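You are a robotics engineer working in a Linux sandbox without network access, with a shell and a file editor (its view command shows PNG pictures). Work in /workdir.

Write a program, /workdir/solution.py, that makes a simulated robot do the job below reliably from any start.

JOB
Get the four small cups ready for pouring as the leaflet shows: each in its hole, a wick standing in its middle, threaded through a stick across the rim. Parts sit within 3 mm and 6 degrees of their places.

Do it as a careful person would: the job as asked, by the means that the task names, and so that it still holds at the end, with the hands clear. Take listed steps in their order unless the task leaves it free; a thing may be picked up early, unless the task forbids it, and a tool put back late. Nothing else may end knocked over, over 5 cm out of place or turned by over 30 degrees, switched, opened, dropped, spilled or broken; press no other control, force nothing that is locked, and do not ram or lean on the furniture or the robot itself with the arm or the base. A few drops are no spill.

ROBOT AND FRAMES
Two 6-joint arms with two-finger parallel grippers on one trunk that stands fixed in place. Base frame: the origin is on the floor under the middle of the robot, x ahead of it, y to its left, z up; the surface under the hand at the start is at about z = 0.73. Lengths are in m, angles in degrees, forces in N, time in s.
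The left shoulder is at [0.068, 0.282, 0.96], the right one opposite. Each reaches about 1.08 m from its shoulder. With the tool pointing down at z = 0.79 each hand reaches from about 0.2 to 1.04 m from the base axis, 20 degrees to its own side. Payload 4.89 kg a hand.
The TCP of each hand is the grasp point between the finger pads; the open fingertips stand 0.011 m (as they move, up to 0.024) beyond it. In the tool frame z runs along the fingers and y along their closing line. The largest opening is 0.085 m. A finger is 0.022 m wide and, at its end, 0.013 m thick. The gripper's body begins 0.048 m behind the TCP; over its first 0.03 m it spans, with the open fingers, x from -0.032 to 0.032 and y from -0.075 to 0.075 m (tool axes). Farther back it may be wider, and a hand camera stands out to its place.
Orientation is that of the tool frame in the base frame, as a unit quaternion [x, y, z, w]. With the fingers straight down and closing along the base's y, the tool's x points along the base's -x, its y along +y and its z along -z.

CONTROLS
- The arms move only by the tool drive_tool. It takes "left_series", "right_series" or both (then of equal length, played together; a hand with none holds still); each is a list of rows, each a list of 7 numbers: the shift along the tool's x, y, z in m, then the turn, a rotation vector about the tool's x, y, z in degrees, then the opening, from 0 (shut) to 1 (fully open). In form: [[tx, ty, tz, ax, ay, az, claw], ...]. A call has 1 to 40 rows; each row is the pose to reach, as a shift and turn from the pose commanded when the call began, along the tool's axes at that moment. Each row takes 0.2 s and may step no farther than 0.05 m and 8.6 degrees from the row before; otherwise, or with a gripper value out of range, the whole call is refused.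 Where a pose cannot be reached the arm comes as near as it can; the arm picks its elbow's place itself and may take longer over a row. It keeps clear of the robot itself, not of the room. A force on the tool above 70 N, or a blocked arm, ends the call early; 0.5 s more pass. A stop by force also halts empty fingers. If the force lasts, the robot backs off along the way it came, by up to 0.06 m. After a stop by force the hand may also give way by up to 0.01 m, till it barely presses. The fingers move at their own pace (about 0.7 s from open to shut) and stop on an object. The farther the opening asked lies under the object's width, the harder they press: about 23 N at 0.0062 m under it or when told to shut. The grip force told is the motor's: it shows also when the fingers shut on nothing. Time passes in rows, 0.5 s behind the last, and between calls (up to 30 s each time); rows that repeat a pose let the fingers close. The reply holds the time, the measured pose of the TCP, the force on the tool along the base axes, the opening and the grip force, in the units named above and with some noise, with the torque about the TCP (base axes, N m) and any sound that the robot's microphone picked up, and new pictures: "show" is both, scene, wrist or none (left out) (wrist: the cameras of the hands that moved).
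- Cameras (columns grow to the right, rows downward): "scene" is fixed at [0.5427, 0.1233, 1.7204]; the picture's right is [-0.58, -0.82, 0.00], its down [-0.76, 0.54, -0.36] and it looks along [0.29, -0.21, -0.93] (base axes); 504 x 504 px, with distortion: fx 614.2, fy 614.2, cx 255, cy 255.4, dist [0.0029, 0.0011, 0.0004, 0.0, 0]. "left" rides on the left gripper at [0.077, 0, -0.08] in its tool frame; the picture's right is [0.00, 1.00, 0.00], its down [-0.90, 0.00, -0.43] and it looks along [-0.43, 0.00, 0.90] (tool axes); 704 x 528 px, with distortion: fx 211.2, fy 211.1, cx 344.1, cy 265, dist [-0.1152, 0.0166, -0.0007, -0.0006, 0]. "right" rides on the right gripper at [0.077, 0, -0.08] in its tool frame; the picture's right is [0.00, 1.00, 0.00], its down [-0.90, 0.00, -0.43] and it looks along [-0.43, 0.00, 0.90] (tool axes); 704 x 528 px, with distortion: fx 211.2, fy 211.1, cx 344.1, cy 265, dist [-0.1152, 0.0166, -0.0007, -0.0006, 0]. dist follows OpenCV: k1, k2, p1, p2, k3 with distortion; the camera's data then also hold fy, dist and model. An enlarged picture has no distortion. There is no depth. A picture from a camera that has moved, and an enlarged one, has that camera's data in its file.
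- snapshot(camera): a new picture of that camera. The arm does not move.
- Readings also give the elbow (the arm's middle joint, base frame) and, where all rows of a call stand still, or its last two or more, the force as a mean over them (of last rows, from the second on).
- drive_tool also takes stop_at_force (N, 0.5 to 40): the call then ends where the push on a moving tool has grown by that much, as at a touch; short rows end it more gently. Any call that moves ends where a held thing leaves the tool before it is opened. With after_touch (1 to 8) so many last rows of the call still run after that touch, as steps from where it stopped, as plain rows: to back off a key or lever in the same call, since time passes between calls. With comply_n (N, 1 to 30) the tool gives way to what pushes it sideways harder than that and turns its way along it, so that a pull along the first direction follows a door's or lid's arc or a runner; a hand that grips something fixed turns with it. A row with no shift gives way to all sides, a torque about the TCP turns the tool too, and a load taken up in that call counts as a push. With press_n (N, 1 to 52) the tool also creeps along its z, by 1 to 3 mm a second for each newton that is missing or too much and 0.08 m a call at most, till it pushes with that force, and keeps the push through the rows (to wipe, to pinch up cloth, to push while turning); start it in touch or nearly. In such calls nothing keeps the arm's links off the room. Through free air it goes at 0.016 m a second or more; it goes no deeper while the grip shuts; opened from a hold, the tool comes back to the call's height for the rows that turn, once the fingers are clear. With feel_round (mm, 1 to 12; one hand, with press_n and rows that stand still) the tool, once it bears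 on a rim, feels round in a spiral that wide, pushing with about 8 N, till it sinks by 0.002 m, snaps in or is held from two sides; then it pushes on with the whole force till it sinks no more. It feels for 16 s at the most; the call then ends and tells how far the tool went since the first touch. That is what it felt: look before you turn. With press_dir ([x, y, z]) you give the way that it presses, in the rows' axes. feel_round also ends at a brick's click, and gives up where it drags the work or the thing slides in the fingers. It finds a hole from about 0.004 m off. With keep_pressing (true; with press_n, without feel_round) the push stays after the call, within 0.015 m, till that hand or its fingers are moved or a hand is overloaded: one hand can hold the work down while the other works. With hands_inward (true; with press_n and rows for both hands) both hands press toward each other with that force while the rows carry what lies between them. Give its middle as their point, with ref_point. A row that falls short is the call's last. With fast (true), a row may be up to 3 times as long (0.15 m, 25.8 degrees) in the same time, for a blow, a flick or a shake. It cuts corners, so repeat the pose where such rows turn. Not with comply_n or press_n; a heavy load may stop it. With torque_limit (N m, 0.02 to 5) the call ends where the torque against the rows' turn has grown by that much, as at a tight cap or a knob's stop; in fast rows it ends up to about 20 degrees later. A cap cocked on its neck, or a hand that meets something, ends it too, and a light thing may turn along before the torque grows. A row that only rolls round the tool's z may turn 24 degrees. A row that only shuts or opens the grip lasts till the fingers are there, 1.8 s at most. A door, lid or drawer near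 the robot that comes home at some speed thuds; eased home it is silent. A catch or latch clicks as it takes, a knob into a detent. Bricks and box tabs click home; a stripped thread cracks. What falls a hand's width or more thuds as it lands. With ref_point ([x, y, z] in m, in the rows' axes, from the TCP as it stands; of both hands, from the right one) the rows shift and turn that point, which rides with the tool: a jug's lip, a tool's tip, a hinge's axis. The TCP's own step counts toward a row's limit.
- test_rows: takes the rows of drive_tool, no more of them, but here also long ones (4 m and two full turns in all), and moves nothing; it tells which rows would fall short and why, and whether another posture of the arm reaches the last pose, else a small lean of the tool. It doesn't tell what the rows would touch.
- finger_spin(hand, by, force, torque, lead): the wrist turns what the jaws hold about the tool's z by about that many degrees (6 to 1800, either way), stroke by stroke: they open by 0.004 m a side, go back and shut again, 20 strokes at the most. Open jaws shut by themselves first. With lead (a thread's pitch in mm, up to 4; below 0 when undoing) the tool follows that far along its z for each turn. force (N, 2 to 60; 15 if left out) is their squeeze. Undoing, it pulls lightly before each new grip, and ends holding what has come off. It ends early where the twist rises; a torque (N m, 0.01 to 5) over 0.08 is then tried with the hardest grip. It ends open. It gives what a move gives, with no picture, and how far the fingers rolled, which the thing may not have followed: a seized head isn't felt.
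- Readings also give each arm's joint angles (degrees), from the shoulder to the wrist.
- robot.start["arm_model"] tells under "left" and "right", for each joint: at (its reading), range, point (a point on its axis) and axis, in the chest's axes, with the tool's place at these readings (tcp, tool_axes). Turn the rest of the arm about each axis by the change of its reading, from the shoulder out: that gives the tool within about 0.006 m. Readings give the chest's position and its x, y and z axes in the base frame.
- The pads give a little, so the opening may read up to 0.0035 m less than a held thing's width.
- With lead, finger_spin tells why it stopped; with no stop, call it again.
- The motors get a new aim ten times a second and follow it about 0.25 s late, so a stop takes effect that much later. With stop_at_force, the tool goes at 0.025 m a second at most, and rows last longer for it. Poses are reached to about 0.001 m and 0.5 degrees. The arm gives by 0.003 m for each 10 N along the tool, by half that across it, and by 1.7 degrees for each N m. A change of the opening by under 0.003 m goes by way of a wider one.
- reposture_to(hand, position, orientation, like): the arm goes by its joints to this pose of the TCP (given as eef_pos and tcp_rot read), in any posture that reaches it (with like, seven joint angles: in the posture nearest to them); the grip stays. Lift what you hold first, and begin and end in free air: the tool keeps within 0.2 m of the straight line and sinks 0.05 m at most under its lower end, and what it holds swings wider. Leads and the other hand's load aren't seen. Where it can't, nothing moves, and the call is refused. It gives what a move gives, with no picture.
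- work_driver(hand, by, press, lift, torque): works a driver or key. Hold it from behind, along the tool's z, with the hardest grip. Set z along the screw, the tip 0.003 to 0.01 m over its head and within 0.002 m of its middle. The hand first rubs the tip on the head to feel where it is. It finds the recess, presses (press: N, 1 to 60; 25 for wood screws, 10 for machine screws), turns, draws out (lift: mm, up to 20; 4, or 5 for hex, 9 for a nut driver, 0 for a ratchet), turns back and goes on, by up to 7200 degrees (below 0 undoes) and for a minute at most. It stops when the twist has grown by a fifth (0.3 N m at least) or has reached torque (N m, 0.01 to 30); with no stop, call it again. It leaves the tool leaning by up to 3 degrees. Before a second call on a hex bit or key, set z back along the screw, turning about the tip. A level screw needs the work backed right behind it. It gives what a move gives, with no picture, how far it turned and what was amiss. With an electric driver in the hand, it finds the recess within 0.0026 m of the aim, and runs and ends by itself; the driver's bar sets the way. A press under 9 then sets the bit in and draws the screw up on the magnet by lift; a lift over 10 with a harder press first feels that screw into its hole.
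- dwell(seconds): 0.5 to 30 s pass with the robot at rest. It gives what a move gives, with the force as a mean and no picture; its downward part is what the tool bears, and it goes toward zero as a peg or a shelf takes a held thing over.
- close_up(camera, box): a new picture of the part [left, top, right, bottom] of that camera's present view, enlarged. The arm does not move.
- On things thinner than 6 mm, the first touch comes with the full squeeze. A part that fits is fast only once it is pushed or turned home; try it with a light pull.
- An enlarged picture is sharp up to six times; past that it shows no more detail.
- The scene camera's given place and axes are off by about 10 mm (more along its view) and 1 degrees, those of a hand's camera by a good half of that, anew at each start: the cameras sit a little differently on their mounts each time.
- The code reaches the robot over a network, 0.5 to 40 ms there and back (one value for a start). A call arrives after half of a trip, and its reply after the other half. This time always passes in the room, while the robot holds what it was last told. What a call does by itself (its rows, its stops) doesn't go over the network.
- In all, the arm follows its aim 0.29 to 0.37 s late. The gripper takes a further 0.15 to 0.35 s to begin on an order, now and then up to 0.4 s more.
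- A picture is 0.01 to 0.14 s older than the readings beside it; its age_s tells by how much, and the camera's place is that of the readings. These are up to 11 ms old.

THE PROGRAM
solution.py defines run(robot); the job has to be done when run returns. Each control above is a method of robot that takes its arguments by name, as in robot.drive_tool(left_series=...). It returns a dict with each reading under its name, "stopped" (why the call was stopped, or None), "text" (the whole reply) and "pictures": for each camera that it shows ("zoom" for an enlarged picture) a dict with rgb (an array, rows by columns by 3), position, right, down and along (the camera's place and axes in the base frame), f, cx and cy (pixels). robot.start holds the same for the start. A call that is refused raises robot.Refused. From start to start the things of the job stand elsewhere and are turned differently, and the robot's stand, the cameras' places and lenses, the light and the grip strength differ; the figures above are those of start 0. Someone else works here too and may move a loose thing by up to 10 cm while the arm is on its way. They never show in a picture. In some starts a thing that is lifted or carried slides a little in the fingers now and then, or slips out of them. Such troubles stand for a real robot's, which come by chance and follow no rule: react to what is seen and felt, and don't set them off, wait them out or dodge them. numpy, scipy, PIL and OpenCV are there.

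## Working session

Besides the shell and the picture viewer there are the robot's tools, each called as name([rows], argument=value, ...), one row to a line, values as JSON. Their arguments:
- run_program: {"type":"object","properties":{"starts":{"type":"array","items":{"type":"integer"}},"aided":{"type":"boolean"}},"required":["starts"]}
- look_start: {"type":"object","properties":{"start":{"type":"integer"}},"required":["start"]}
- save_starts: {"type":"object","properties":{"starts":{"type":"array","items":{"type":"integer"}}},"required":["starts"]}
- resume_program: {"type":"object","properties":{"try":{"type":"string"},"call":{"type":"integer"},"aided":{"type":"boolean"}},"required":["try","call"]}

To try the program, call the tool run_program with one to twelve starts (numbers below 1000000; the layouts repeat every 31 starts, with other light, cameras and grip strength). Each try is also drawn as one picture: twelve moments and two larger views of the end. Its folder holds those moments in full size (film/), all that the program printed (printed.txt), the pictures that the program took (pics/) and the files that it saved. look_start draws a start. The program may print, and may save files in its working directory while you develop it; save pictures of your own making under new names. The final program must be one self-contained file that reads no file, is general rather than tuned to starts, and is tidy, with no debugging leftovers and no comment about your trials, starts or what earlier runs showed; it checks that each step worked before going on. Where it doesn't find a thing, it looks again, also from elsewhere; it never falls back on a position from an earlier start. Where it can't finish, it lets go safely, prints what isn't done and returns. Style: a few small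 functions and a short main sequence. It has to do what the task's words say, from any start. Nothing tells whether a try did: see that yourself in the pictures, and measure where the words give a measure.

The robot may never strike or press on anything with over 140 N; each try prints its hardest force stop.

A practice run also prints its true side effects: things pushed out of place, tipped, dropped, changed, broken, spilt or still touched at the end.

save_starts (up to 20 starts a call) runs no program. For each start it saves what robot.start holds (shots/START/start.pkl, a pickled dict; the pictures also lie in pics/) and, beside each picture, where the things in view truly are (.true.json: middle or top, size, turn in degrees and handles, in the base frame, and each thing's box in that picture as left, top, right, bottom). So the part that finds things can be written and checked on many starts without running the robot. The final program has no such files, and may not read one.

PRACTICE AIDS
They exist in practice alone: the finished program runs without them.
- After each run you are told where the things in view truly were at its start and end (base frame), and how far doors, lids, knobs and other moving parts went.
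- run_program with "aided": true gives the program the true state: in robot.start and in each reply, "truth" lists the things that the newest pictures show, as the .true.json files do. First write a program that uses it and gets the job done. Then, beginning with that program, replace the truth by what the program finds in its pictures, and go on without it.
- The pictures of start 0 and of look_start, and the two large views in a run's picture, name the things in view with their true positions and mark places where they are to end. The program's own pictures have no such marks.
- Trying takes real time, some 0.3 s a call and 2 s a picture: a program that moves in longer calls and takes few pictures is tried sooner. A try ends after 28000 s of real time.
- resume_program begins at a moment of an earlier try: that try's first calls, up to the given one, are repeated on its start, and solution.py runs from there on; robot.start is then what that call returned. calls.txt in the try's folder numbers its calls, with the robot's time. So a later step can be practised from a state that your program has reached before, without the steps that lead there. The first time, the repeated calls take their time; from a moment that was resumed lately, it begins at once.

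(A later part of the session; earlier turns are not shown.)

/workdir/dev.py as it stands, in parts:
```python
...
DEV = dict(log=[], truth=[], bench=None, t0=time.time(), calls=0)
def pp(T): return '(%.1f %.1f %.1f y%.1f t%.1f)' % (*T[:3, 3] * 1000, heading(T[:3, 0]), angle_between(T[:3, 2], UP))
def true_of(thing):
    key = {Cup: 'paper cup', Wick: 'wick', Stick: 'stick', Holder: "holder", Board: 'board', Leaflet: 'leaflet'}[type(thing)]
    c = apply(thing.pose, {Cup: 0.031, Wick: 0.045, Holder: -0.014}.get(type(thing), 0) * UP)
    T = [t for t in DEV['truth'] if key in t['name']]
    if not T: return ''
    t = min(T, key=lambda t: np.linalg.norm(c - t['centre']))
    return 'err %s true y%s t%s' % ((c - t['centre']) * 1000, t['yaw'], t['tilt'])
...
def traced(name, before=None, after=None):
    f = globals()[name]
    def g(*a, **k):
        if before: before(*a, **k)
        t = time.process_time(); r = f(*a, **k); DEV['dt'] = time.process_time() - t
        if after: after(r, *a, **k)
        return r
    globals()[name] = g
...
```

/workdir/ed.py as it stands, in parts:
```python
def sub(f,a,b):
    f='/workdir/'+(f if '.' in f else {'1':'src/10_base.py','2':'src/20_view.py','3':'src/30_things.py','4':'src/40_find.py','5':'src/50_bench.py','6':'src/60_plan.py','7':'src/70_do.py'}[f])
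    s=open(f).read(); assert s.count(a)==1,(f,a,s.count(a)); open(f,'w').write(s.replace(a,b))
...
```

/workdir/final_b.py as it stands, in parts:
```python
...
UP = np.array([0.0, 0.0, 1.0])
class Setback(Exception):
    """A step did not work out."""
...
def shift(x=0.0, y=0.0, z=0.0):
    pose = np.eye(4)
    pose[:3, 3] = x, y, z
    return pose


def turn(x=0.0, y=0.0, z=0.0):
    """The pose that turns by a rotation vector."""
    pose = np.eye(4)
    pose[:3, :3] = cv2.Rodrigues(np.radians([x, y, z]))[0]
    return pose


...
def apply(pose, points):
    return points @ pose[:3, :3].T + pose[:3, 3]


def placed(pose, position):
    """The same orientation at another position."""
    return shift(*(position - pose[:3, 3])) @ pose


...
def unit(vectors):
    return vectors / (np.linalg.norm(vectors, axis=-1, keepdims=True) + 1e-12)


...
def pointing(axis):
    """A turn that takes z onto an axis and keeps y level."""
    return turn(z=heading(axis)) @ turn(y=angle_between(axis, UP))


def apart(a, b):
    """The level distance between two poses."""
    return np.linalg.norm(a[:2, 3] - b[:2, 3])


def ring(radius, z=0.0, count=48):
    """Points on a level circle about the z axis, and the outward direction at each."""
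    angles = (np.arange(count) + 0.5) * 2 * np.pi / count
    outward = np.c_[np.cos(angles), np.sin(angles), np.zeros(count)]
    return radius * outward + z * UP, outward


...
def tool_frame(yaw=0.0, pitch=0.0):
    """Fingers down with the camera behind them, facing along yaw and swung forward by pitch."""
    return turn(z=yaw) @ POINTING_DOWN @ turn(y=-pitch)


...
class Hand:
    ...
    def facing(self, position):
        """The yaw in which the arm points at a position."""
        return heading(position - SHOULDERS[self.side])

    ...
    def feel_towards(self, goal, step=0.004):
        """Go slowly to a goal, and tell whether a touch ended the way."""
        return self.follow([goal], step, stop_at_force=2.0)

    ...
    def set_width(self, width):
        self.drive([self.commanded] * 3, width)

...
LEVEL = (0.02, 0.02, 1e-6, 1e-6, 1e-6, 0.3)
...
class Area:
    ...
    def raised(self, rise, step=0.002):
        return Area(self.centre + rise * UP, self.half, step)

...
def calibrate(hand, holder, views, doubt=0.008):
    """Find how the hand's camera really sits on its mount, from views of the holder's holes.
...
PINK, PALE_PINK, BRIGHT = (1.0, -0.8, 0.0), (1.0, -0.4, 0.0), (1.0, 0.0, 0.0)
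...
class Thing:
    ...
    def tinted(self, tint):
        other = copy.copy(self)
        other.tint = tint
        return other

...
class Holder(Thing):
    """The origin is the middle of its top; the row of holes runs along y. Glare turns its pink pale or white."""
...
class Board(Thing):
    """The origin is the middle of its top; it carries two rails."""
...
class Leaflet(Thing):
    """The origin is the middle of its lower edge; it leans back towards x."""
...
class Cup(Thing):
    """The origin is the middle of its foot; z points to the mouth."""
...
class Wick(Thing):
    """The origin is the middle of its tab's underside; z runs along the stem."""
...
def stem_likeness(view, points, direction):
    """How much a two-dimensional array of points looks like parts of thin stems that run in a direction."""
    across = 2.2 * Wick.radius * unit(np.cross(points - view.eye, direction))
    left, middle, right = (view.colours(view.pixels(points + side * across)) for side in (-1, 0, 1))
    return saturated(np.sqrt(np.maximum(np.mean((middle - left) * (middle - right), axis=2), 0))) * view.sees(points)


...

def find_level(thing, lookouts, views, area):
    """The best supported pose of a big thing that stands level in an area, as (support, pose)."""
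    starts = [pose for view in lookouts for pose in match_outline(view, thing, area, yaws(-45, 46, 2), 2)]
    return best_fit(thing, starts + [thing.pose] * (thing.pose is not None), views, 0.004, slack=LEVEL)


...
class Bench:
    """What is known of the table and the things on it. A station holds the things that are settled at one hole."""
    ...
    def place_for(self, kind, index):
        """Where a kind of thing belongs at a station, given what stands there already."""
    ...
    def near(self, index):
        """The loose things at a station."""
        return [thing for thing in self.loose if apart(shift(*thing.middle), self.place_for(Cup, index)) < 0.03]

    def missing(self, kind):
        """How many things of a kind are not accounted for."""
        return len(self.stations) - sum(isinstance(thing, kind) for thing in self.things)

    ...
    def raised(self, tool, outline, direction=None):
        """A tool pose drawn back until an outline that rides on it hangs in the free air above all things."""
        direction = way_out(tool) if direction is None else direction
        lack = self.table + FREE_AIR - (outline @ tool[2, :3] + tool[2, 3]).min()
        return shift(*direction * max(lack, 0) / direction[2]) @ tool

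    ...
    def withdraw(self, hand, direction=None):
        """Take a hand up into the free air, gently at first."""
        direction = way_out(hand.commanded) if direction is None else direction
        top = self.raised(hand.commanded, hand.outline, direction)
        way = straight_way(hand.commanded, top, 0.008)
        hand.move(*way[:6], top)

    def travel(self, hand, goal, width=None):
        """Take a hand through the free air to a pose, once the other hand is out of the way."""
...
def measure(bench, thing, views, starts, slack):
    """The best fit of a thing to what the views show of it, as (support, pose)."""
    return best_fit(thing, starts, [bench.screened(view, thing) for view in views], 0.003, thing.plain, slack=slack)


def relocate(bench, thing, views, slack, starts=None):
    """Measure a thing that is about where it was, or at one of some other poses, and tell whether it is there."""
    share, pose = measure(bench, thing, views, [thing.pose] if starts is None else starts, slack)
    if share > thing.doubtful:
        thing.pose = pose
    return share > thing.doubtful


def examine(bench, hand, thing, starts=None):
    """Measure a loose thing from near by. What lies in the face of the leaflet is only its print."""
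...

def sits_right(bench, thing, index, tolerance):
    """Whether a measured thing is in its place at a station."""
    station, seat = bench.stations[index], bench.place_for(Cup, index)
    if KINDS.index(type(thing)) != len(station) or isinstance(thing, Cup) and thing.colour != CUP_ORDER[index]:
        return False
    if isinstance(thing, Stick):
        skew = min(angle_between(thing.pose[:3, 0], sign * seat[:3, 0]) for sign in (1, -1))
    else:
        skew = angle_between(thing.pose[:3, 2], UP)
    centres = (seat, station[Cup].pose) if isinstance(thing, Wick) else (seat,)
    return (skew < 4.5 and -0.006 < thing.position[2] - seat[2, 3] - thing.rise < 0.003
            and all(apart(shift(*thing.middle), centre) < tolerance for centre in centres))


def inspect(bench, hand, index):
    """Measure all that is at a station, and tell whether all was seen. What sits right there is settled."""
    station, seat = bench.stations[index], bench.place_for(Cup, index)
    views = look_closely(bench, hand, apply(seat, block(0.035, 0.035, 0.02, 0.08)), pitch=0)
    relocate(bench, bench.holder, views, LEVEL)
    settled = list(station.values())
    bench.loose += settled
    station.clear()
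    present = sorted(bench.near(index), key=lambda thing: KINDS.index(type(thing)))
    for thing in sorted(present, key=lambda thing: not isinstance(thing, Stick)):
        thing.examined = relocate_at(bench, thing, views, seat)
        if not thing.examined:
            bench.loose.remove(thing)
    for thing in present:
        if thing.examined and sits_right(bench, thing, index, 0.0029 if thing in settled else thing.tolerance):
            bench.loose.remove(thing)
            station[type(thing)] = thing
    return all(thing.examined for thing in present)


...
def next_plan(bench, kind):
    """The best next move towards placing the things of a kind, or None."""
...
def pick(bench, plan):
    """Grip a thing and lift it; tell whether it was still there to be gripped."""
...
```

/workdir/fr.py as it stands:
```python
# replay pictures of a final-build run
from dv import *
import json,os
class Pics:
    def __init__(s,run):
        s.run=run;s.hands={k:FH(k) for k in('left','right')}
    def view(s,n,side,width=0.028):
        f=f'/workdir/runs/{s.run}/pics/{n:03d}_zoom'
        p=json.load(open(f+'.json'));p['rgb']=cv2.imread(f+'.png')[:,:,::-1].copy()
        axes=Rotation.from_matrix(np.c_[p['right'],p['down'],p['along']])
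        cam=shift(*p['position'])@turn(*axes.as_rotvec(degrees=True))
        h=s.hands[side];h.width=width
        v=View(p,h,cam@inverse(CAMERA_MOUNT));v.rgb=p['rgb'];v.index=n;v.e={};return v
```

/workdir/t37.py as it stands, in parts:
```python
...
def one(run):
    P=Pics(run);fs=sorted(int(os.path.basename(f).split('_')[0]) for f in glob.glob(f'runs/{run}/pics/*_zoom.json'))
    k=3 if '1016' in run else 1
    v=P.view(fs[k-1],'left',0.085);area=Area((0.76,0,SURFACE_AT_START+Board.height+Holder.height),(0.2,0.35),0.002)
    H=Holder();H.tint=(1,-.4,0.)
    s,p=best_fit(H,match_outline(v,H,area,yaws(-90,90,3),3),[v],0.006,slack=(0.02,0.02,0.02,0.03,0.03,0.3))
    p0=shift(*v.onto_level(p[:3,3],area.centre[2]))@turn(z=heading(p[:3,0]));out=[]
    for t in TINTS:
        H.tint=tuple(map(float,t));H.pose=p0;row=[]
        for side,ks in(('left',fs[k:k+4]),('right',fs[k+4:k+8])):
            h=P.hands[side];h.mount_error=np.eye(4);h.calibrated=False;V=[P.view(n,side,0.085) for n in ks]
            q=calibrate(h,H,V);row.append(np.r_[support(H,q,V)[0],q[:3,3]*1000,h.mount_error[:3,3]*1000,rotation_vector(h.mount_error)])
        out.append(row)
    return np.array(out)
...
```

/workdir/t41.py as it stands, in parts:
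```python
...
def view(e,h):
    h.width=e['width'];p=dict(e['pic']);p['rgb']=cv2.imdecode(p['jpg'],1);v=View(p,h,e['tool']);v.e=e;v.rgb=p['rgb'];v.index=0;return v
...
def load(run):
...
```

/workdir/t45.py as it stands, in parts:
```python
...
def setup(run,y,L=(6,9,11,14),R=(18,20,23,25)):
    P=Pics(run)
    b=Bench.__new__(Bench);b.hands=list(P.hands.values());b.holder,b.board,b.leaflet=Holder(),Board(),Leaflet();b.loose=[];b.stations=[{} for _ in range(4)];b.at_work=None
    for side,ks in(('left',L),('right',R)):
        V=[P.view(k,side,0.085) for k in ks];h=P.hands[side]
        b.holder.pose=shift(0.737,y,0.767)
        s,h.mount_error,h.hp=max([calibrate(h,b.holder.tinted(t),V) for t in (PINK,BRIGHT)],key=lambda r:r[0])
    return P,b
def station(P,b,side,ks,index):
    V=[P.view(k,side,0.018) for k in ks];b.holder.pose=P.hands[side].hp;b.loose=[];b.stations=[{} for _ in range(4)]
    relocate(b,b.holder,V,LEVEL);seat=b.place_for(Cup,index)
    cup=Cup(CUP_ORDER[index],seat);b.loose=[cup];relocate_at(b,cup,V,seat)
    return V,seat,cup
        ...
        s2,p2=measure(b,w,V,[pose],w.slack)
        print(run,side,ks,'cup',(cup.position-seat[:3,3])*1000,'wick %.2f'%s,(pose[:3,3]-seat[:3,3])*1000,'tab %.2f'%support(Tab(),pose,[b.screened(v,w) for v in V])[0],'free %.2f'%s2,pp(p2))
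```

```bash
cd /workdir && cp -r src src_v9 && cat ed.py && cat > /tmp/p.py <<'EOF'
import sys; sys.path.insert(0,'/workdir')
from ed import *
sub('4','''def find_level(thing, lookouts''','''def guess_wicks_in(cup, views, count=4):
    """Likely poses of a wick that stands anywhere in a cup, and then of one that leans on its rim."""
    radii = np.arange(0.0008, Cup.foot_radius - Wick.tab_radius + 0.001, 0.0017)
    feet = apply(cup.pose, np.concatenate([ring(radius, Cup.floor, int(radius / 0.00027))[0] for radius in radii]))
    rim = apply(cup.pose, ring(Cup.rim_radius - Cup.bead - Wick.radius, Cup.height, 100)[0])
    leaning_feet, guesses = np.repeat(feet + 0.004 * UP, len(rim), axis=0), []
    for bases, ways in ((feet, UP + 0 * feet), (leaning_feet, unit(np.tile(rim, (len(feet), 1)) - leaning_feet))):
        points = bases[:, None] + ways[:, None] * np.linspace(0.01, Wick.length - 0.003, 20)[:, None]
        scores = sum(stem_likeness(view, points, ways[:, None]) for view in views).mean(axis=1)
        guesses += [shift(*bases[best]) @ pointing(ways[best]) for best in np.argsort(-scores)[:count]]
    return guesses


def find_level(thing, lookouts''')
sub('5','''def sits_right(bench''','''def look_into(bench, cup, views):
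    """Add to the loose things a wick that has been left or dropped in a cup, if the views show one."""
    wick = Wick(cup.pose @ shift(z=Cup.floor))
    share, wick.pose = measure(bench, wick, views, guess_wicks_in(cup, views), wick.slack)
    if share > 0.5:
        bench.loose.append(wick)


def sits_right(bench''')
sub('5','''    relocate(bench, bench.holder, views, LEVEL)
    settled = list''','''    relocate(bench, bench.holder, views, LEVEL)
    if list(station) == [Cup] and bench.missing(Wick) and not bench.near(index):
        look_into(bench, station[Cup], views)
    settled = list''')
EOF
python3 /tmp/p.py && cat > t46.py <<'EOF'
from t45 import *
for run,index,items in(('035_start1059',3,[('left',(257,259)),('left',(278,281)),('right',(312,314)),('left',(438,440)),('left',(563,566)),('left',(866,868)),('right',(961,963)),('right',(1586,1588))]),
     ('035_start1059',0,[('right',(300,302)),('left',(425,427))]),('035_start1059',1,[('right',(304,306)),('left',(430,432))]),('035_start1059',2,[('right',(308,310)),('left',(434,436))]),
     ('034_start1047',0,[('left',(332,334)),('right',(436,439))]),
     ('034_start1047',1,[('left',(315,317)),('left',(336,338)),('right',(441,443)),('left',(561,563)),('left',(619,621))])):
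    P,b=setup(run,-0.055)
    for side,ks in items:
        V,seat,cup=station(P,b,side,ks,index)
        t=time.process_time()
        w=Wick(cup.pose@shift(z=Cup.floor));G=guess_wicks_in(cup,V);t1=time.process_time()-t
        s,pose=measure(b,w,V,G,w.slack)
        print(run,index,side,ks,'wick %.2f'%s,(pose[:3,3]-seat[:3,3])*1000,pp(pose),'%.1fs %.1fs'%(t1,time.process_time()-t))
EOF
python3 t46.py
```

```text
def sub(f,a,b):
    f='/workdir/'+(f if '.' in f else {'1':'src/10_base.py','2':'src/20_view.py','3':'src/30_things.py','4':'src/40_find.py','5':'src/50_bench.py','6':'src/60_plan.py','7':'src/70_do.py'}[f])
    s=open(f).read(); assert s.count(a)==1,(f,a,s.count(a)); open(f,'w').write(s.replace(a,b))
def between(f,a,b,new):
    f='/workdir/'+(f if '.' in f else {'1':'src/10_base.py','2':'src/20_view.py','3':'src/30_things.py','4':'src/40_find.py','5':'src/50_bench.py','6':'src/60_plan.py','7':'src/70_do.py'}[f])
    s=open(f).read(); assert s.count(a)==1,(f,a,s.count(a)); i=s.index(a); j=s.index(b,i+1) if b else len(s); open(f,'w').write(s[:i]+new+s[j:])
035_start1059 3 left (257, 259) wick 0.34 [-9.3  13.97  8.93] 729.0 -165.5 756.3 yaw 143.71 tilt 13.7 0.8s 1.2s
035_start1059 3 left (278, 281) wick 0.74 [-1.7   1.14  5.27] 736.6 -178.5 752.7 yaw 0.00 tilt 0.2 0.8s 0.8s
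035_start1059 3 right (312, 314) wick 0.69 [-3.11  0.55  4.15] 734.0 -178.8 751.3 yaw 0.00 tilt 0.2 0.7s 0.7s
035_start1059 3 left (438, 440) wick 0.74 [-3.17  0.37  4.39] 735.1 -179.0 751.8 yaw -0.00 tilt 0.1 0.7s 0.8s
035_start1059 3 left (563, 566) wick 0.75 [-3.35  0.43  4.96] 735.0 -179.0 752.4 yaw 0.00 tilt 0.1 0.7s 0.8s
035_start1059 3 left (866, 868) wick 0.74 [-3.31  0.42  4.68] 735.0 -179.0 752.1 yaw 0.00 tilt 0.3 0.7s 0.7s
035_start1059 3 right (961, 963) wick 0.68 [-3.14  0.47  4.33] 734.0 -179.1 751.4 yaw 0.00 tilt 0.3 0.7s 0.8s
035_start1059 3 right (1586, 1588) wick 0.66 [-3.26 -0.94  3.82] 733.8 -180.3 750.9 yaw 0.00 tilt 0.3 0.8s 0.8s
035_start1059 0 right (300, 302) wick 0.29 [ -0.54 -17.88   8.22] 736.7 51.5 755.3 yaw -114.10 tilt 12.6 0.8s 1.2s
035_start1059 0 left (425, 427) wick 0.20 [-10.22  14.42   8.65] 728.1 83.6 756.1 yaw 74.80 tilt 16.1 0.7s 1.1s
035_start1059 1 right (304, 306) wick 0.34 [  0.57 -17.51   9.07] 737.7 -31.1 756.2 yaw -113.48 tilt 12.9 0.9s 1.4s
035_start1059 1 left (430, 432) wick 0.21 [0.38 6.01 5.4 ] 738.9 -7.9 752.8 yaw -0.15 tilt 5.1 0.8s 1.3s
035_start1059 2 right (308, 310) wick 0.27 [ -7.04 -15.41   8.6 ] 730.1 -112.2 755.7 yaw -77.54 tilt 13.0 0.8s 1.3s
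035_start1059 2 left (434, 436) wick 0.20 [-14.38   2.85   8.55] 723.9 -93.8 756.0 yaw 168.38 tilt 13.5 0.8s 1.3s
034_start1047 0 left (332, 334) wick 0.26 [-17.03   6.28   8.13] 719.9 75.0 755.9 yaw -178.50 tilt 11.5 0.8s 1.2s
034_start1047 0 right (436, 439) wick 0.67 [ 0.2  -0.14  4.31] 736.8 69.6 751.1 yaw -0.00 tilt 0.1 0.8s 0.9s
034_start1047 1 left (315, 317) wick 0.76 [ 1.29 -0.6   4.56] 738.3 -14.7 752.3 yaw 0.00 tilt 0.3 0.8s 0.9s
034_start1047 1 left (336, 338) wick 0.75 [ 0.75 -0.92  4.23] 737.7 -15.0 752.0 yaw 0.00 tilt 0.1 0.8s 0.9s
034_start1047 1 right (441, 443) wick 0.65 [ 0.99 -1.09  5.35] 737.6 -14.4 752.1 yaw 0.00 tilt 0.2 0.7s 0.7s
034_start1047 1 left (561, 563) wick 0.73 [ 0.97 -1.01  3.71] 738.1 -15.2 751.5 yaw 0.00 tilt 0.1 0.7s 0.8s
034_start1047 1 left (619, 621) wick 0.79 [-1.23  0.38  3.91] 735.7 -13.8 751.7 yaw -0.00 tilt 0.2 0.8s 0.8s
```

```bash
cd /workdir && cat > t47.py <<'EOF'
from t45 import *
num=lambda f:int(os.path.basename(f).split('_')[0])
for d in sorted(glob.glob('runs/03[345]_*')):
    run=os.path.basename(d)
    fs=sorted(glob.glob(d+'/pics/*_zoom.json'),key=num);J=[json.load(open(f)) for f in fs];N=list(map(num,fs))
    c=(np.array(J[4]['position'])+J[8]['position'])/2
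    P=Pics(run)
    b=Bench.__new__(Bench);b.hands=list(P.hands.values());b.holder,b.board,b.leaflet=Holder(),Board(),Leaflet();b.loose=[];b.stations=[{} for _ in range(4)];b.at_work=None
    for side,ks in(('left',N[1:5]),('right',N[5:9])):
        V=[P.view(k,side,0.085) for k in ks];h=P.hands[side]
        b.holder.pose=shift(c[0]+0.068,c[1],0.767)
        s,h.mount_error,h.hp=max([calibrate(h,b.holder.tinted(t),V) for t in (PINK,BRIGHT)],key=lambda r:r[0])
    ok=lambda j:440<j['f']<580 and 0.972<j['position'][2]<0.988
    out=[];k=9
    while k<len(J)-1 and len(out)<8:
        a,a2=J[k],J[k+1];gap=np.subtract(a['position'],a2['position'])
        if ok(a) and ok(a2) and 0.07<np.linalg.norm(gap)<0.09 and abs(np.dot(unit(gap),a['right']))>0.9:
            m=(np.array(a['position'])+a2['position'])/2
            side='left' if P.view(N[k],'left').tool[1,0]>0 else 'right'
            index=int(np.argmin([abs((h.hp@H)[1,3]-m[1]) for H in Holder.holes]))
            V,seat,cup=station(P,b,side,N[k:k+2],index)
            w=Wick(cup.pose@shift(z=Cup.floor));s,pose=measure(b,w,V,guess_wicks_in(cup,V),w.slack)
            out.append('%d:%.2f'%(N[k],s));k+=1
        k+=1
    print(run,' '.join(out),flush=True)
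EOF
nohup python3 t47.py > o47.txt 2>&1 &
cat dev.py build.sh ev.sh; echo ------; cat x_drop.py
```

```text
# ================================================================ development wrapper
import pickle, time, traceback
np.set_printoptions(precision=1, suppress=True, linewidth=200)
_run = run
MOST_SETBACKS_IN_A_ROW = 4
DEV = dict(log=[], truth=[], bench=None, t0=time.time(), calls=0)
def pp(T): return '(%.1f %.1f %.1f y%.1f t%.1f)' % (*T[:3, 3] * 1000, heading(T[:3, 0]), angle_between(T[:3, 2], UP))
def true_of(thing):
    key = {Cup: 'paper cup', Wick: 'wick', Stick: 'stick', Holder: "holder", Board: 'board', Leaflet: 'leaflet'}[type(thing)]
    c = apply(thing.pose, {Cup: 0.031, Wick: 0.045, Holder: -0.014}.get(type(thing), 0) * UP)
    T = [t for t in DEV['truth'] if key in t['name']]
    if not T: return ''
    t = min(T, key=lambda t: np.linalg.norm(c - t['centre']))
    return 'err %s true y%s t%s' % ((c - t['centre']) * 1000, t['yaw'], t['tilt'])
class Spy:
    def __init__(s, robot): s.robot = robot
    def __getattr__(s, k): return getattr(s.robot, k)
    def close_up(s, **k):
        s.last = s.robot.close_up(**k)
        DEV['now'] = s.last.get('truth', [])
        DEV['truth'] = DEV['now'] + ([t for t in DEV['truth'] if not any(u['name'] == t['name'] and np.linalg.norm(np.subtract(u['centre'], t['centre'])) < 0.002 for u in DEV['now'])] if DEV.get('keep') else [])
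        return s.last
    def drive_tool(s, **k):
        r = s.robot.drive_tool(**k); DEV['calls'] += 1; DEV['clock'] = r['clock']
        DEV['n'] = DEV.get('n', 0) + 1
        if r['stopped'] and 'changed by as much' not in str(r['stopped']):
            side = 'left' if 'left_series' in k else 'right'
            print('      stop:', str(r['stopped'])[:90], np.array(r[side + '_eef_pos']) * 1000, r[side + '_wrist_force'])
        if r['stopped']: DEV['touch'] = DEV['calls']
        extra = [l for l in r['text'].splitlines() if 'sound' in l.lower() or 'short' in l.lower() or 'reach' in l.lower()]
        if extra: print('      text:', ' | '.join(extra)[:200])
        return r
_photo = Hand.photograph
def photograph(s, points):
    v = _photo(s, points); DEV['calls'] += 1
    p = dict(s.robot.last['pictures']['zoom']); p['jpg'] = cv2.imencode('.png', p.pop('rgb'))[1]
    v.index = len(DEV['log'])
    DEV['log'].append(dict(side=s.side, pic=p, tool=v.tool, width=s.width, truth=DEV['now'], mount=s.mount_error, call=DEV['calls'], name=''))
    return v
Hand.photograph = photograph
def traced(name, before=None, after=None):
    f = globals()[name]
    def g(*a, **k):
        if before: before(*a, **k)
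        t = time.process_time(); r = f(*a, **k); DEV['dt'] = time.process_time() - t
        if after: after(r, *a, **k)
        return r
    globals()[name] = g
def _bf(r, thing, *a, **k): DEV['share'] = r[0]; DEV.setdefault('shares', []).append(r[0])
traced('best_fit', after=_bf)
def _rel(r, bench, thing, views, *a, **k):
    if not hasattr(views[0], 'index'): return
    held = any(h.load is thing for h in bench.hands)
    h = views[0].hand
    extra = ''
    if held:
        d = inverse(views[0].tool) @ thing.pose
        extra = ' in-hand change %s %s w%.1f' % ((d - h.load_in_tool)[:3, 3] * 1000, rotation_vector(d @ inverse(h.load_in_tool)), h.width * 1000)
    print('    see', 'held' if held else '', thing.name, [v.index for v in views], r, '/'.join('%.2f' % x for x in DEV.pop('shares')[-2:]), pp(thing.pose), true_of(thing) + extra)
    for v in views: DEV['log'][v.index].setdefault('fits', []).append((type(thing).__name__, thing.pose, getattr(thing, 'narrowing', 1)))
traced('relocate', after=_rel)
traced('relocate_at', after=_rel)
traced('find_level', after=lambda r, thing, *a, **k: print('  level', type(thing).__name__, '%.2f' % r[0], pp(r[1])))
traced('find_holder', after=lambda r, b, *a: print('  holder %.2f' % DEV['share'], pp(b.holder.pose)))
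traced("calibrate", after=lambda r, h, H, V, *a: print("  cal", h.side, H.tint[1], pp(r[2]), "%.2f" % r[0], h.mount_error[:3, 3] * 1000, rotation_vector(h.mount_error)))
def _stock(r, b, views, area):
    print('  stock %.0fs' % DEV['dt'], 'views', views[0].index, 'call', DEV['calls'], 'missing', [b.missing(k) for k in KINDS])
    DEV['keep'] = False; DEV.pop('shares', 0)
traced('take_stock', after=_stock)
def _admit(b, things):
    for t in things:
        if not any(coincide(t, o) for o in b.things): print('    found', t.name, pp(t.pose), true_of(t))
traced('admit', before=_admit)
traced('sweep', before=lambda *a, **k: DEV.update(keep=True))
def _plan(p, b, kind):
    if p is None: print('  plan none %.0fs' % DEV['dt']); return
    if not p.thing.examined: return
    g = p.grip
    if isinstance(p, Drag): print('  DRAG', p.hand.side, pp(p.thing.pose), '->', pp(p.way[-1]), yaw_and_lean(p.start), 'call', DEV['calls']); return
    y, l = yaw_and_lean(p.start @ g.tool); y2, l2 = yaw_and_lean(p.goal @ g.tool)
    print('  plan %.0fs c%.1f' % (DEV['dt'], p.cost), p.hand.side, p.thing.name, '->', p.station if p.station is not None else pp(p.goal), 'grip', g.tool[:3, 3] * 1000, 'open %.0f' % (g.opening * 1000), 'yaw/lean %.0f %.0f -> %.0f %.0f' % (y, np.linalg.norm(l), y2, np.linalg.norm(l2)), 'call', DEV['calls'])
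traced('next_plan', after=_plan)
traced('pick', after=lambda r, b, p: print('    picked w%.1f f%.1f' % (p.hand.width * 1000, p.hand.reply[p.hand.side + '_gripper_force']), 'vs plan', (inverse(p.hand.load_in_tool) - p.grip.tool)[:3, 3] * 1000) if r else print('    MOVED before the pick'))
def _aim(r, *a): DEV['aim'] = r
traced('aim', after=_aim)
traced('release', before=lambda b, h: print('    release at', (h.pose - DEV.get('aim', h.pose))[:3, 3] * 1000, 'touch' if DEV.get('touch') == DEV['calls'] else 'no touch', 'call', DEV['calls']))
traced('sits_right', after=lambda r, b, t, i, tol: print('  => %s %d %s' % (t.name, i, r), (t.middle - b.place_for(Cup, i)[:3, 3])[:2] * 1000, 'new' if tol < 0.0028 else 'old'))
def run(robot):
    try:
        _run(Spy(robot))
    except Exception:
        traceback.print_exc(); print(traceback.format_exc())
    for k in range(0, len(DEV['log']), 60): pickle.dump(DEV['log'][k:k + 60], open('log%d.pkl' % (k // 60 + 100), 'wb'))
    print('real %.0f cpu %.0f clock %.0f calls %d pictures %d' % (time.time() - DEV['t0'], time.process_time(), DEV['clock'], DEV['calls'], len(DEV['log'])))
#!/bin/bash
cd /workdir
if [ "$1" = final ]; then cat src/*.py > solution.py; else cat src/*.py dev.py $1 > solution.py; fi
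python3 -c "import solution" && wc -l solution.py
#!/bin/bash
# only the events out of the ordinary
for r in "$@"; do echo "== $r"; grep -n "stop:\|text:\|False\|Looking\|Giving\|MOVED\|DRAG\|stock\|none\|Not done\|Error\|-> (\|^real" runs/$r/printed.txt | sed 's/ in-hand change/ ih/; s/; the commanded pose is now the//; s/stopped in row/row/' | cut -c1-175; done
------


def drop_wicks(bench):
    H = bench.holder.position
    if H[1] > -0.03: spots = [(H + [0.11, 0.1, 0.1], 35, 0), (H + [0.1, -0.1, 0.1], -35, 0), (bench.place_for(Cup, 1)[:3, 3] + [0.008, 0.008, 0.165], 12, 0)]
    else: spots = [(H + [0.1, 0.1, 0.1], 20, 0), (H + [0.12, -0.1, 0.08], 0, -35), (H + [0.02, -0.083, 0.16], 0, 0)]
    for spot, tilt, swing in spots:
        while True:
            plan = next_plan(bench, Wick)
            if not plan.thing.examined: examine(bench, plan.hand, plan.thing)
            elif pick(bench, plan): break
        hand = plan.hand
        tool = placed(tool_frame(hand.facing(spot), -swing) @ turn(x=tilt), spot)
        bench.travel(hand, bench.raised(tool, hand.outline, UP))
        hand.feel_towards(tool)
        hand.load = None
        hand.set_width(0.03)
        bench.withdraw(hand)
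    print('dropped, call', DEV['calls'])
    raise Setback('test drop')
_advance = advance
def advance(bench, kind):
    if kind is Wick and not DEV.get('dropped'):
        DEV['dropped'] = True
        drop_wicks(bench)
    _advance(bench, kind)
```

```bash
cd /workdir && cat > x_lean.py <<'EOF'


def drop_wicks(bench):
    for index, lean, roll, lift in ((3, 30, 0, 0.012), (1, -30, 0, 0.012), (0, 0, 26, 0.016)):
        while True:
            plan = next_plan(bench, Wick)
            if not plan.thing.examined: examine(bench, plan.hand, plan.thing)
            elif pick(bench, plan): break
        hand = plan.hand
        seat = bench.place_for(Cup, index)[:3, 3]
        frame = tool_frame(hand.facing(seat), lean) @ turn(x=roll)
        axis = -frame[:3, 2]
        foot = seat + (Cup.floor + lift) * UP - 0.011 * unit(axis * [1, 1, 0])
        tool = placed(frame, foot + 0.09 * axis)
        back = shift(*0.05 * axis + 0.015 * UP) @ tool
        bench.travel(hand, bench.raised(back, hand.outline, UP))
        hand.feel_towards(back); hand.feel_towards(tool)
        hand.load = None
        hand.set_width(0.018)
        bench.withdraw(hand)
    print('dropped, call', DEV['calls'])
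    raise Setback('test drop')
_advance = advance
def advance(bench, kind):
    if kind is Wick and not DEV.get('dropped'):
        DEV['dropped'] = True
        drop_wicks(bench)
    _advance(bench, kind)
traced('look_into', after=lambda r, b, c, V: print('  look_into', c.name, '%.2f' % DEV['share'], [v.index for v in V], [(pp(t.pose), true_of(t)) for t in b.loose if isinstance(t, Wick) and apart(t.pose, c.pose) < 0.03]))
EOF
./build.sh x_lean.py; cat o47.txt
```

```text
1928 solution.py
033_start1030 109:0.36 148:0.21 178:0.30 206:0.34 228:0.69 256:0.73 278:0.75 305:0.77
```

run_program(starts=[1031], aided=true)

```text
start 1031: the program ran to its end; ended at 1163 s after 591 calls; force stops 0; side effects: none; picture: runs/036_start1031/film.png
truly, at the start (base frame, m): small paper cup middle [0.845, -0.046, 0.77], turned 0.0 degrees; long wick middle [0.72, 0.245, 0.784], turned 0.0 degrees; drilled craft stick middle [0.666, -0.28, 0.736], turned 79.0 degrees; small paper cup middle [0.845, 0.12, 0.77], turned 40.0 degrees; long wick middle [0.763, 0.197, 0.784], turned 0.0 degrees; drilled craft stick middle [0.898, -0.263, 0.738], turned -107.0 degrees; small paper cup middle [0.888, -0.148, 0.77], turned 72.0 degrees; long wick middle [0.806, 0.245, 0.784], turned 0.0 degrees; drilled craft stick middle [0.889, -0.331, 0.738], turned -10.0 degrees; small paper cup middle [0.845, 0.037, 0.77], turned 120.0 degrees; long wick middle [0.849, 0.197, 0.784], turned 0.0 degrees; drilled craft stick middle [0.857, -0.26, 0.752], turned -90.0 degrees; polka dot cup holder middle [0.737, -0.005, 0.753], turned -90.0 degrees; cup board middle [0.785, -0.02, 0.74], turned -90.0 degrees
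truly, at the end (base frame, m): small paper cup middle [0.737, 0.119, 0.778], turned 19.0 degrees; long wick middle [0.736, -0.047, 0.797], turned -11.0 degrees; drilled craft stick middle [0.666, -0.28, 0.736], turned 79.0 degrees; small paper cup middle [0.738, 0.037, 0.778], turned 41.0 degrees; long wick middle [0.737, 0.119, 0.797], turned -3.0 degrees; drilled craft stick middle [0.898, -0.263, 0.738], turned -107.0 degrees; small paper cup middle [0.737, -0.047, 0.778], turned 88.0 degrees; long wick middle [0.794, 0.045, 0.758], turned 79.0 degrees; drilled craft stick middle [0.889, -0.331, 0.738], turned -9.0 degrees; small paper cup middle [0.738, -0.129, 0.778], turned 107.0 degrees; long wick middle [0.738, -0.129, 0.797], turned -17.0 degrees; drilled craft stick middle [0.857, -0.26, 0.752], turned -90.0 degrees; door middle [0.05, -0.672, 0.999], turned to 0.0 degrees (shut 0.0, open 100.0)
truly, parts that move: door turns from 0 (shut) to 100 (open) degrees: 0 at the start, 0 to 0 on the way, 0 at the end
e 0.80 (737.3 -4.9 766.7 y0.1 t0.0) err [ 0.3  0.1 -0.3] true y-90.0 t0
    see  orange cup [192, 193] True 0.51/0.68 (737.1 118.7 746.8 y45.0 t0.0) err [ 0.1 -0.3 -0.2] true y19.0 t0
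    see  wick [192, 193] True 0.71 (736.8 119.5 751.8 y-29.8 t0.0) err [-0.2  0.5 -0.2] true y-3.0 t0
  => orange cup 0 True [ 0.2 -0.9] old
  => wick 0 True [-0.2 -0.1] old
    see  holder [194, 195] True 0.82 (737.2 -4.8 766.7 y0.2 t0.0) err [ 0.2  0.2 -0.3] true y-90.0 t0
  look_into green cup 0.23 [194, 195] []
    see  green cup [194, 195] True 0.52/0.66 (737.7 36.7 746.8 y-29.7 t0.0) err [-0.3 -0.3 -0.2] true y41.0 t0
  => green cup 1 True [ 0.6 -0. ] old
    see  holder [196, 197] True 0.85 (736.8 -4.9 766.7 y0.2 t0.0) err [-0.2  0.1 -0.3] true y-90.0 t0
    see  blue cup [196, 197] True 0.56/0.67 (736.4 -46.9 746.8 y30.3 t0.0) err [-0.6  0.1 -0.2] true y88.0 t0
    see  wick [196, 197] True 0.70 (735.5 -46.5 751.8 y-30.2 t0.0) err [-0.5  0.5 -0.2] true y-11.0 t0
  => blue cup 2 True [-0.5 -0.5] old
  => wick 2 True [-1.4 -0.1] old
    see  holder [198, 199] True 0.84 (736.7 -4.8 766.7 y0.1 t0.0) err [-0.3  0.2 -0.3] true y-90.0 t0
    see  yellow cup [198, 199] True 0.52/0.67 (737.5 -129.5 746.9 y-44.7 t0.0) err [-0.5 -0.5 -0.1] true y107.0 t0
    see  wick [198, 199] True 0.71 (737.8 -128.9 751.9 y-44.8 t0.0) err [-0.2  0.1 -0.1] true y-17.0 t0
  => yellow cup 3 True [ 0.5 -0.1] old
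  => wick 3 True [0.8 0.4] old
  level Holder 0.31 (736.9 -5.0 766.7 y0.0 t0.0)
  level Board 0.73 (785.2 -19.9 738.8 y0.0 t0.0)
  level Leaflet 0.68 (948.1 -72.5 732.8 y0.5 t0.0)
    found stick (857.5 -260.1 751.6 y-89.3 t3.7) err [ 0.5 -0.1 -0.4] true y-90.0 t0
    found stick (666.2 -280.0 735.5 y79.6 t17.2) err [ 0.2  0.  -0.5] true y79.0 t17
    found stick (898.0 -263.0 738.1 y73.9 t13.4) err [-0.  -0.   0.1] true y-107.0 t18
    found stick (889.9 -331.0 736.6 y-9.0 t17.1) err [ 0.9  0.  -1.4] true y-9.0 t24
    found wick (778.0 83.3 775.1 y113.1 t113.3) err [ 0.3  0.3 -0.7] true y79.0 t113
    see  wick [212, 213] True 0.57/0.82 (777.4 83.6 776.2 y113.3 t113.4) err [-0.4  0.6  0.3] true y79.0 t113
  stock 44s views 200 call 587 missing [0, 0, 0]
  plan none 1s
Giving up: no wick is found that can be taken.
Not done: the stick at the orange cup's hole.
Not done: the wick at the green cup's hole.
Not done: the stick at the green cup's hole.
Not done: the stick at the blue cup's hole.
Not done: the stick at the yellow cup's hole.
real 1996 cpu 421 clock 1162 calls 591 pictures 214
```

```bash
cd /workdir; cat o47.txt; grep -n "dropped\|look_into\|Looking\|plan\|found wick\|stop:\|see  wick\|=> wick\|stock" runs/036_start1031/printed.txt | cut -c1-210 | sed -n 1,110p
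```

```text
033_start1030 109:0.36 148:0.21 178:0.30 206:0.34 228:0.69 256:0.73 278:0.75 305:0.77
033_start1031 110:0.39 141:0.24 178:0.25 206:0.34 233:0.72 256:0.72 278:0.77 302:0.75
033_start1032 111:0.24 139:0.24 171:0.31 199:0.26 221:0.72 242:0.75 267:0.77 289:0.80
033_start1033 105:0.38 135:0.23 164:0.29 199:0.28 224:0.75 250:0.77 271:0.79 297:0.80
033_start1034 112:0.28 143:0.37 180:0.26 289:0.74 316:0.72 345:0.52 375:0.47 412:0.41
033_start1035 104:0.23 134:0.20 171:0.28 202:0.27 230:0.70 257:0.71 286:0.74 309:0.77
033_start1036 190:0.24 218:0.23 247:0.41 274:0.76 298:0.75 322:0.77 376:0.84 406:0.46
033_start1037 105:0.35 138:0.25 163:0.34 167:0.29 223:0.35 227:0.31 301:0.28 403:0.69
033_start1038 139:0.21 170:0.22 376:0.72 398:0.75 421:0.75 444:0.76 472:0.74 504:0.45
033_start1039 113:0.26 143:0.23 187:0.21 219:0.31 246:0.74 273:0.75 297:0.72 319:0.75
033_start1040 105:0.35 135:0.27 165:0.30 219:0.30 275:0.72 297:0.76 320:0.75 355:0.37
033_start1041 107:0.24 141:0.24 170:0.23 198:0.19 227:0.33 246:0.22 250:0.24 254:0.27
034_start1042 171:0.21 199:0.26 229:0.28 256:0.38 283:0.34 305:0.77 326:0.78 346:0.74
034_start1043 104:0.28 133:0.36 234:0.38 254:0.76 275:0.75 351:0.75 355:0.78 419:0.50
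034_start1044 107:0.42 139:0.22 152:0.41 156:0.31 230:0.33 258:0.36 282:0.78 306:0.74
034_start1045 111:0.29 143:0.23 174:0.22 209:0.31 229:0.69 252:0.71 276:0.74 296:0.72
034_start1046 104:0.28 141:0.27 169:0.27 197:0.28 221:0.33 245:0.76 266:0.75 292:0.77
034_start1047 161:0.28 189:0.24 221:0.24 251:0.24 273:0.79 295:0.76 315:0.76 332:0.28
034_start1048 114:0.32 153:0.32 191:0.28 265:0.72 289:0.73 315:0.74 339:0.77 365:0.75
034_start1049 110:0.23 124:0.18 198:0.28 229:0.19 264:0.22 293:0.74 317:0.75 341:0.75
034_start1050 107:0.36 141:0.23 170:0.28 202:0.38 223:0.76 250:0.76 275:0.77 294:0.26
034_start1051 108:0.26 168:0.27 172:0.25 243:0.21 294:0.28 320:0.28 343:0.74 369:0.74
034_start1052 106:0.31 137:0.28 167:0.30 245:0.75 266:0.77 286:0.79 322:0.35 352:0.50
034_start1053 133:0.22 169:0.27 203:0.30 225:0.64 246:0.68 269:0.73 360:0.46 391:0.50
035_start1054 106:0.55 142:0.27 172:0.29 200:0.45 222:0.75 249:0.73 276:0.75 299:0.75
035_start1055 106:0.30 145:0.21 179:0.32 233:0.80 281:0.75 303:0.78 325:0.77 361:0.41
035_start1056 227:0.35 257:0.25 291:0.26 323:0.32 347:0.71 369:0.67 395:0.71 415:0.69
035_start1057 107:0.26 123:0.26 202:0.24 233:0.28 290:0.74 349:0.76 371:0.77 397:0.74
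035_start1058 106:0.44 135:0.25 164:0.25 192:0.40 217:0.66 238:0.68 259:0.75 280:0.74
035_start1059 113:0.26 129:0.21 202:0.26 230:0.27 257:0.36 278:0.34 300:0.27 304:0.34
035_start1060 112:0.26 143:0.28 172:0.24 228:0.76 254:0.74 274:0.76 299:0.78 335:0.46
17:    found wick (848.6 197.1 739.2 y-0.0 t0.2) err [-0.6  0.1  0.2] true y0.0 t0
18:    found wick (805.8 245.2 739.4 y-0.0 t0.4) err [-0.5  0.   0.4] true y0.0 t0
19:    found wick (763.0 196.9 738.8 y-0.0 t0.7) err [-0.5 -0.2 -0.2] true y0.0 t0
20:    found wick (719.8 244.7 738.6 y-0.0 t0.1) err [-0.3 -0.2 -0.4] true y0.0 t0
21:    see  wick [21, 22] True 0.25/0.84 (848.8 197.3 739.3 y-0.0 t0.1) err [-0.3  0.3  0.3] true y0.0 t0
22:    see  wick [23, 24] True 0.82 (806.1 245.2 738.9 y-0.0 t0.1) err [ 0.   0.2 -0.1] true y0.0 t0
23:    see  wick [25, 26] True 0.84 (763.0 197.2 738.8 y-0.0 t0.1) err [-0.   0.2 -0.2] true y0.0 t0
24:    see  wick [27, 28] True 0.81 (720.2 245.3 738.9 y-0.0 t0.1) err [ 0.1  0.2 -0.1] true y0.0 t0
25:  stock 23s views 9 call 63 missing [0, 0, 0]
27:  plan 0s c0.7 right orange cup -> 0 grip [ 0.  0. 62.] open 73 yaw/lean 30 0 -> 45 0 call 68
29:      stop: stopped in row 3 (right hand): the held thing left the tool; the commanded pose is now the [844.  -45.3 801.3] [-0.2, 0.2, 1.6]
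30:    picked w55.0 f0.4 vs plan [-0.4  0.2  0.5]
39:  plan 0s c1.0 left green cup -> 1 grip [ 0.  0. 62.] open 73 yaw/lean -30 0 -> -30 0 call 93
41:    picked w54.4 f1.4 vs plan [-0.3 -0.   0.7]
50:  plan 0s c0.5 right blue cup -> 2 grip [ 0.  0. 62.] open 73 yaw/lean 15 0 -> 30 0 call 123
52:      stop: stopped in row 3 (right hand): the held thing left the tool; the commanded pose is now the [ 888.3 -147.7  800.3] [0.0, 0.2, 2.4]
53:    picked w54.8 f1.2 vs plan [ 0.5 -0.1 -0.5]
62:  plan 0s c0.3 left yellow cup -> 3 grip [ 0.  0. 62.] open 73 yaw/lean -30 0 -> -45 0 call 149
64:      stop: stopped in row 10 (left hand): the held thing left the tool; the commanded pose is now the [844.5  35.9 800.9] [0.0, -0.5, -0.2]
65:    picked w54.9 f0.9 vs plan [-0.2  0.   0.2]
73:  plan 0s c0.5 left wick -> 3 grip [ 0.  0. 90.] open 18 yaw/lean -15 0 -> -45 0 call 177
74:    see  wick [57] True 0.86 (848.9 197.2 738.8 y-0.0 t0.0) err [-0.1  0.2 -0.2] true y0.0 t0
75:    picked w2.6 f17.6 vs plan [0.5 0.7 0.4]
76:  plan 0s c0.5 left wick -> 3 grip [ 0.  0. 90.] open 18 yaw/lean -15 0 -> -45 0 call 189
77:    see  wick [58] True 0.81 (805.9 245.2 738.8 y-0.0 t0.0) err [-0.1  0.2 -0.2] true y0.0 t0
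78:    picked w2.4 f17.5 vs plan [ 0.8  0.3 -0.2]
82:  plan 0s c0.5 left wick -> 3 grip [ 0.  0. 90.] open 18 yaw/lean -15 0 -> -45 0 call 204
83:    see  wick [59] True 0.76 (763.0 197.2 738.8 y0.0 t0.0) err [ 0.   0.2 -0.2] true y0.0 t0
84:    picked w2.8 f17.5 vs plan [-0.8  0.3 -0.6]
85:dropped, call 216
86:Looking again: test drop.
88:  look_into orange cup 0.71 [60, 61] [('(734.4 111.8 751.6 y-0.0 t0.3)', 'err [ 0.2 -0.3 -0.4] true y-3.0 t0')]
90:    see  wick [60, 61] True 0.70 (734.1 111.6 751.8 y-0.0 t0.0) err [ 0.1 -0.4 -0.2] true y-3.0 t0
92:  => wick 0 False [-3.1 -7.7] new
94:  look_into green cup 0.26 [62, 63] []
98:  look_into blue cup 0.26 [64, 65] []
102:  look_into yellow cup 0.76 [66, 67] [('(745.3 -134.6 756.8 y140.4 t32.9)', 'err [-0.2  0.2 -0.4] true y-17.0 t33')]
104:    see  wick [66, 67] True 0.27/0.76 (745.3 -134.6 756.8 y140.4 t32.9) err [-0.2  0.2 -0.4] true y-17.0 t33
106:  => wick 3 False [-6.3  5.7] new
114:    found wick (719.8 245.3 739.6 y-0.0 t0.4) err [-0.5  0.2  0.6] true y0.0 t0
115:    see  wick [80, 81] True 0.29/0.79 (720.0 245.4 739.2 y-0.0 t0.1) err [-0.   0.3  0.2] true y0.0 t0
116:  stock 52s views 68 call 264 missing [0, 1, 0]
120:    found wick (777.5 83.3 774.7 y113.3 t113.1) err [-0.3  0.3 -0.9] true y79.0 t113
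121:    see  wick [94, 95] True 0.82/0.83 (777.5 83.7 775.7 y113.1 t113.2) err [-0.3  0.7  0. ] true y79.0 t113
122:  stock 26s views 82 call 294 missing [0, 0, 0]
123:  plan 0s c0.8 left wick -> 0 grip [ 0.  0. 90.] open 18 yaw/lean -30 0 -> -30 0 call 294
124:    see  wick [96] True 0.75 (734.2 111.6 751.8 y-0.0 t0.0) err [ 0.2 -0.4 -0.2] true y-3.0 t0
125:    picked w2.5 f17.2 vs plan [ 0.1 -0.2 -0. ]
132:    see  wick [99, 100] True 0.74 (737.0 119.7 751.8 y-29.8 t0.0) err [ 0.   0.7 -0.2] true y-3.0 t0
134:  => wick 0 True [-0.2  0. ] new
135:  plan 0s c2.0 left wick -> 3 grip [ 0.  0. 90.] open 18 yaw/lean -39 33 -> -45 0 call 316
136:    see  wick [101] True 0.44 (741.4 -131.7 756.8 y140.5 t32.9) err [-4.1  3.1 -0.4] true y-17.0 t33
138:    see  wick [102, 103] True 0.80 (745.4 -134.4 757.6 y140.5 t32.8) err [-0.1  0.3  0.4] true y-17.0 t33
139:  plan 0s c1.8 left wick -> 3 grip [ 0.  0. 90.] open 18 yaw/lean -52 33 -> -45 0 call 323
140:    see  wick [104] True 0.59 (743.8 -133.4 757.6 y142.6 t32.8) err [-1.6  1.5  0.4] true y-17.0 t33
141:    picked w2.5 f17.0 vs plan [-0.2  0.4  0.5]
148:    see  wick [107, 108] True 0.71 (737.8 -129.0 751.9 y-44.8 t0.0) err [-0.2  0.  -0.1] true y-17.0 t0
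150:  => wick 3 True [0.9 0.3] new
151:  plan 0s c0.4 left wick -> 2 grip [ 0.  0. 90.] open 18 yaw/lean -15 0 -> -30 0 call 346
152:    see  wick [109] True 0.79 (720.0 245.2 738.8 y0.0 t0.0) err [-0.   0.2 -0.2] true y0.0 t0
153:    picked w2.3 f16.8 vs plan [ 0.4 -0.  -0.4]
160:    see  wick [112, 113] True 0.70 (735.8 -46.3 751.8 y-30.2 t0.0) err [-0.2  0.7 -0.2] true y-11.0 t0
162:  => wick 2 True [-1.3  0. ] new
163:  plan none 1s
164:Looking again: no wick is found that can be taken.
167:    see  wick [114, 115] True 0.71 (736.9 119.4 751.8 y-29.8 t0.0) err [-0.1  0.4 -0.2] true y-3.0 t0
169:  => wick 0 True [-0.1 -0. ] old
171:  look_into green cup 0.27 [116, 117] []
176:    see  wick [118, 119] True 0.71 (735.5 -46.3 751.8 y-30.2 t0.0) err [-0.5  0.7 -0.2] true y-11.0 t0
178:  => wick 2 True [-1.4 -0.2] old
181:    see  wick [120, 121] True 0.70 (737.9 -129.0 751.9 y-44.8 t0.0) err [-0.1 -0.  -0.1] true y-17.0 t0
183:  => wick 3 True [0.8 0.4] old
191:    found wick (777.9 83.6 775.0 y113.4 t113.3) err [ 0.3  0.6 -0.8] true y79.0 t113
192:    see  wick [134, 135] True 0.44/0.80 (777.8 83.4 775.1 y113.3 t113.5) err [ 0.   0.5 -0.9] true y79.0 t113
193:  stock 39s views 122 call 419 missing [0, 0, 0]
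194:  plan none 1s
195:Looking again: no wick is found that can be taken.
198:    see  wick [136, 137] True 0.73 (737.0 119.8 751.8 y-29.8 t0.0) err [-0.   0.8 -0.2] true y-3.0 t0
200:  => wick 0 True [-0.3  0.1] old
202:  look_into green cup 0.22 [138, 139] []
207:    see  wick [140, 141] True 0.71 (735.9 -46.1 751.8 y-30.2 t0.0) err [-0.1  0.9 -0.2] true y-11.0 t0
209:  => wick 2 True [-1.3  0.1] old
212:    see  wick [142, 143] True 0.71 (737.9 -128.9 751.9 y-44.8 t0.0) err [-0.1  0.1 -0.1] true y-17.0 t0
214:  => wick 3 True [0.9 0.3] old
222:    found wick (777.5 83.7 775.2 y113.7 t113.2) err [-0.3  0.7 -0.5] true y79.0 t113
223:    see  wick [156, 157] True 0.33/0.83 (777.4 83.7 776.4 y113.1 t113.3) err [-0.4  0.6  0.6] true y79.0 t113
224:  stock 35s views 144 call 467 missing [0, 0, 0]
225:  plan none 1s
226:Looking again: no wick is found that can be taken.
229:    see  wick [158, 159] True 0.73 (737.0 119.5 751.8 y-29.8 t0.0) err [-0.   0.5 -0.2] true y-3.0 t0
231:  => wick 0 True [-0.1  0. ] old
233:  look_into green cup 0.22 [160, 161] []
238:    see  wick [162, 163] True 0.71 (735.5 -46.2 751.8 y-30.2 t0.0) err [-0.5  0.8 -0.2] true y-11.0 t0
240:  => wick 2 True [-1.4 -0.1] old
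243:    see  wick [164, 165] True 0.70 (738.0 -128.8 751.9 y-44.8 t0.0) err [ 0.   0.2 -0.1] true y-17.0 t0
245:  => wick 3 True [0.8 0.4] old
253:  stock 48s views 166 call 510 missing [0, 1, 0]
257:    found wick (777.6 83.2 774.7 y113.6 t113.0) err [-0.2  0.1 -0.9] true y79.0 t113
258:    see  wick [190, 191] True 0.39/0.81 (777.5 83.8 775.5 y113.1 t113.8) err [-0.2  1.  -0.7] true y79.0 t113
259:  stock 28s views 178 call 539 missing [0, 0, 0]
260:  plan none 1s
261:Looking again: no wick is found that can be taken.
264:    see  wick [192, 193] True 0.71 (736.8 119.5 751.8 y-29.8 t0.0) err [-0.2  0.5 -0.2] true y-3.0 t0
266:  => wick 0 True [-0.2 -0.1] old
268:  look_into green cup 0.23 [194, 195] []
273:    see  wick [196, 197] True 0.70 (735.5 -46.5 751.8 y-30.2 t0.0) err [-0.5  0.5 -0.2] true y-11.0 t0
275:  => wick 2 True [-1.4 -0.1] old
278:    see  wick [198, 199] True 0.71 (737.8 -128.9 751.9 y-44.8 t0.0) err [-0.2  0.1 -0.1] true y-17.0 t0
280:  => wick 3 True [0.8 0.4] old
288:    found wick (778.0 83.3 775.1 y113.1 t113.3) err [ 0.3  0.3 -0.7] true y79.0 t113
```

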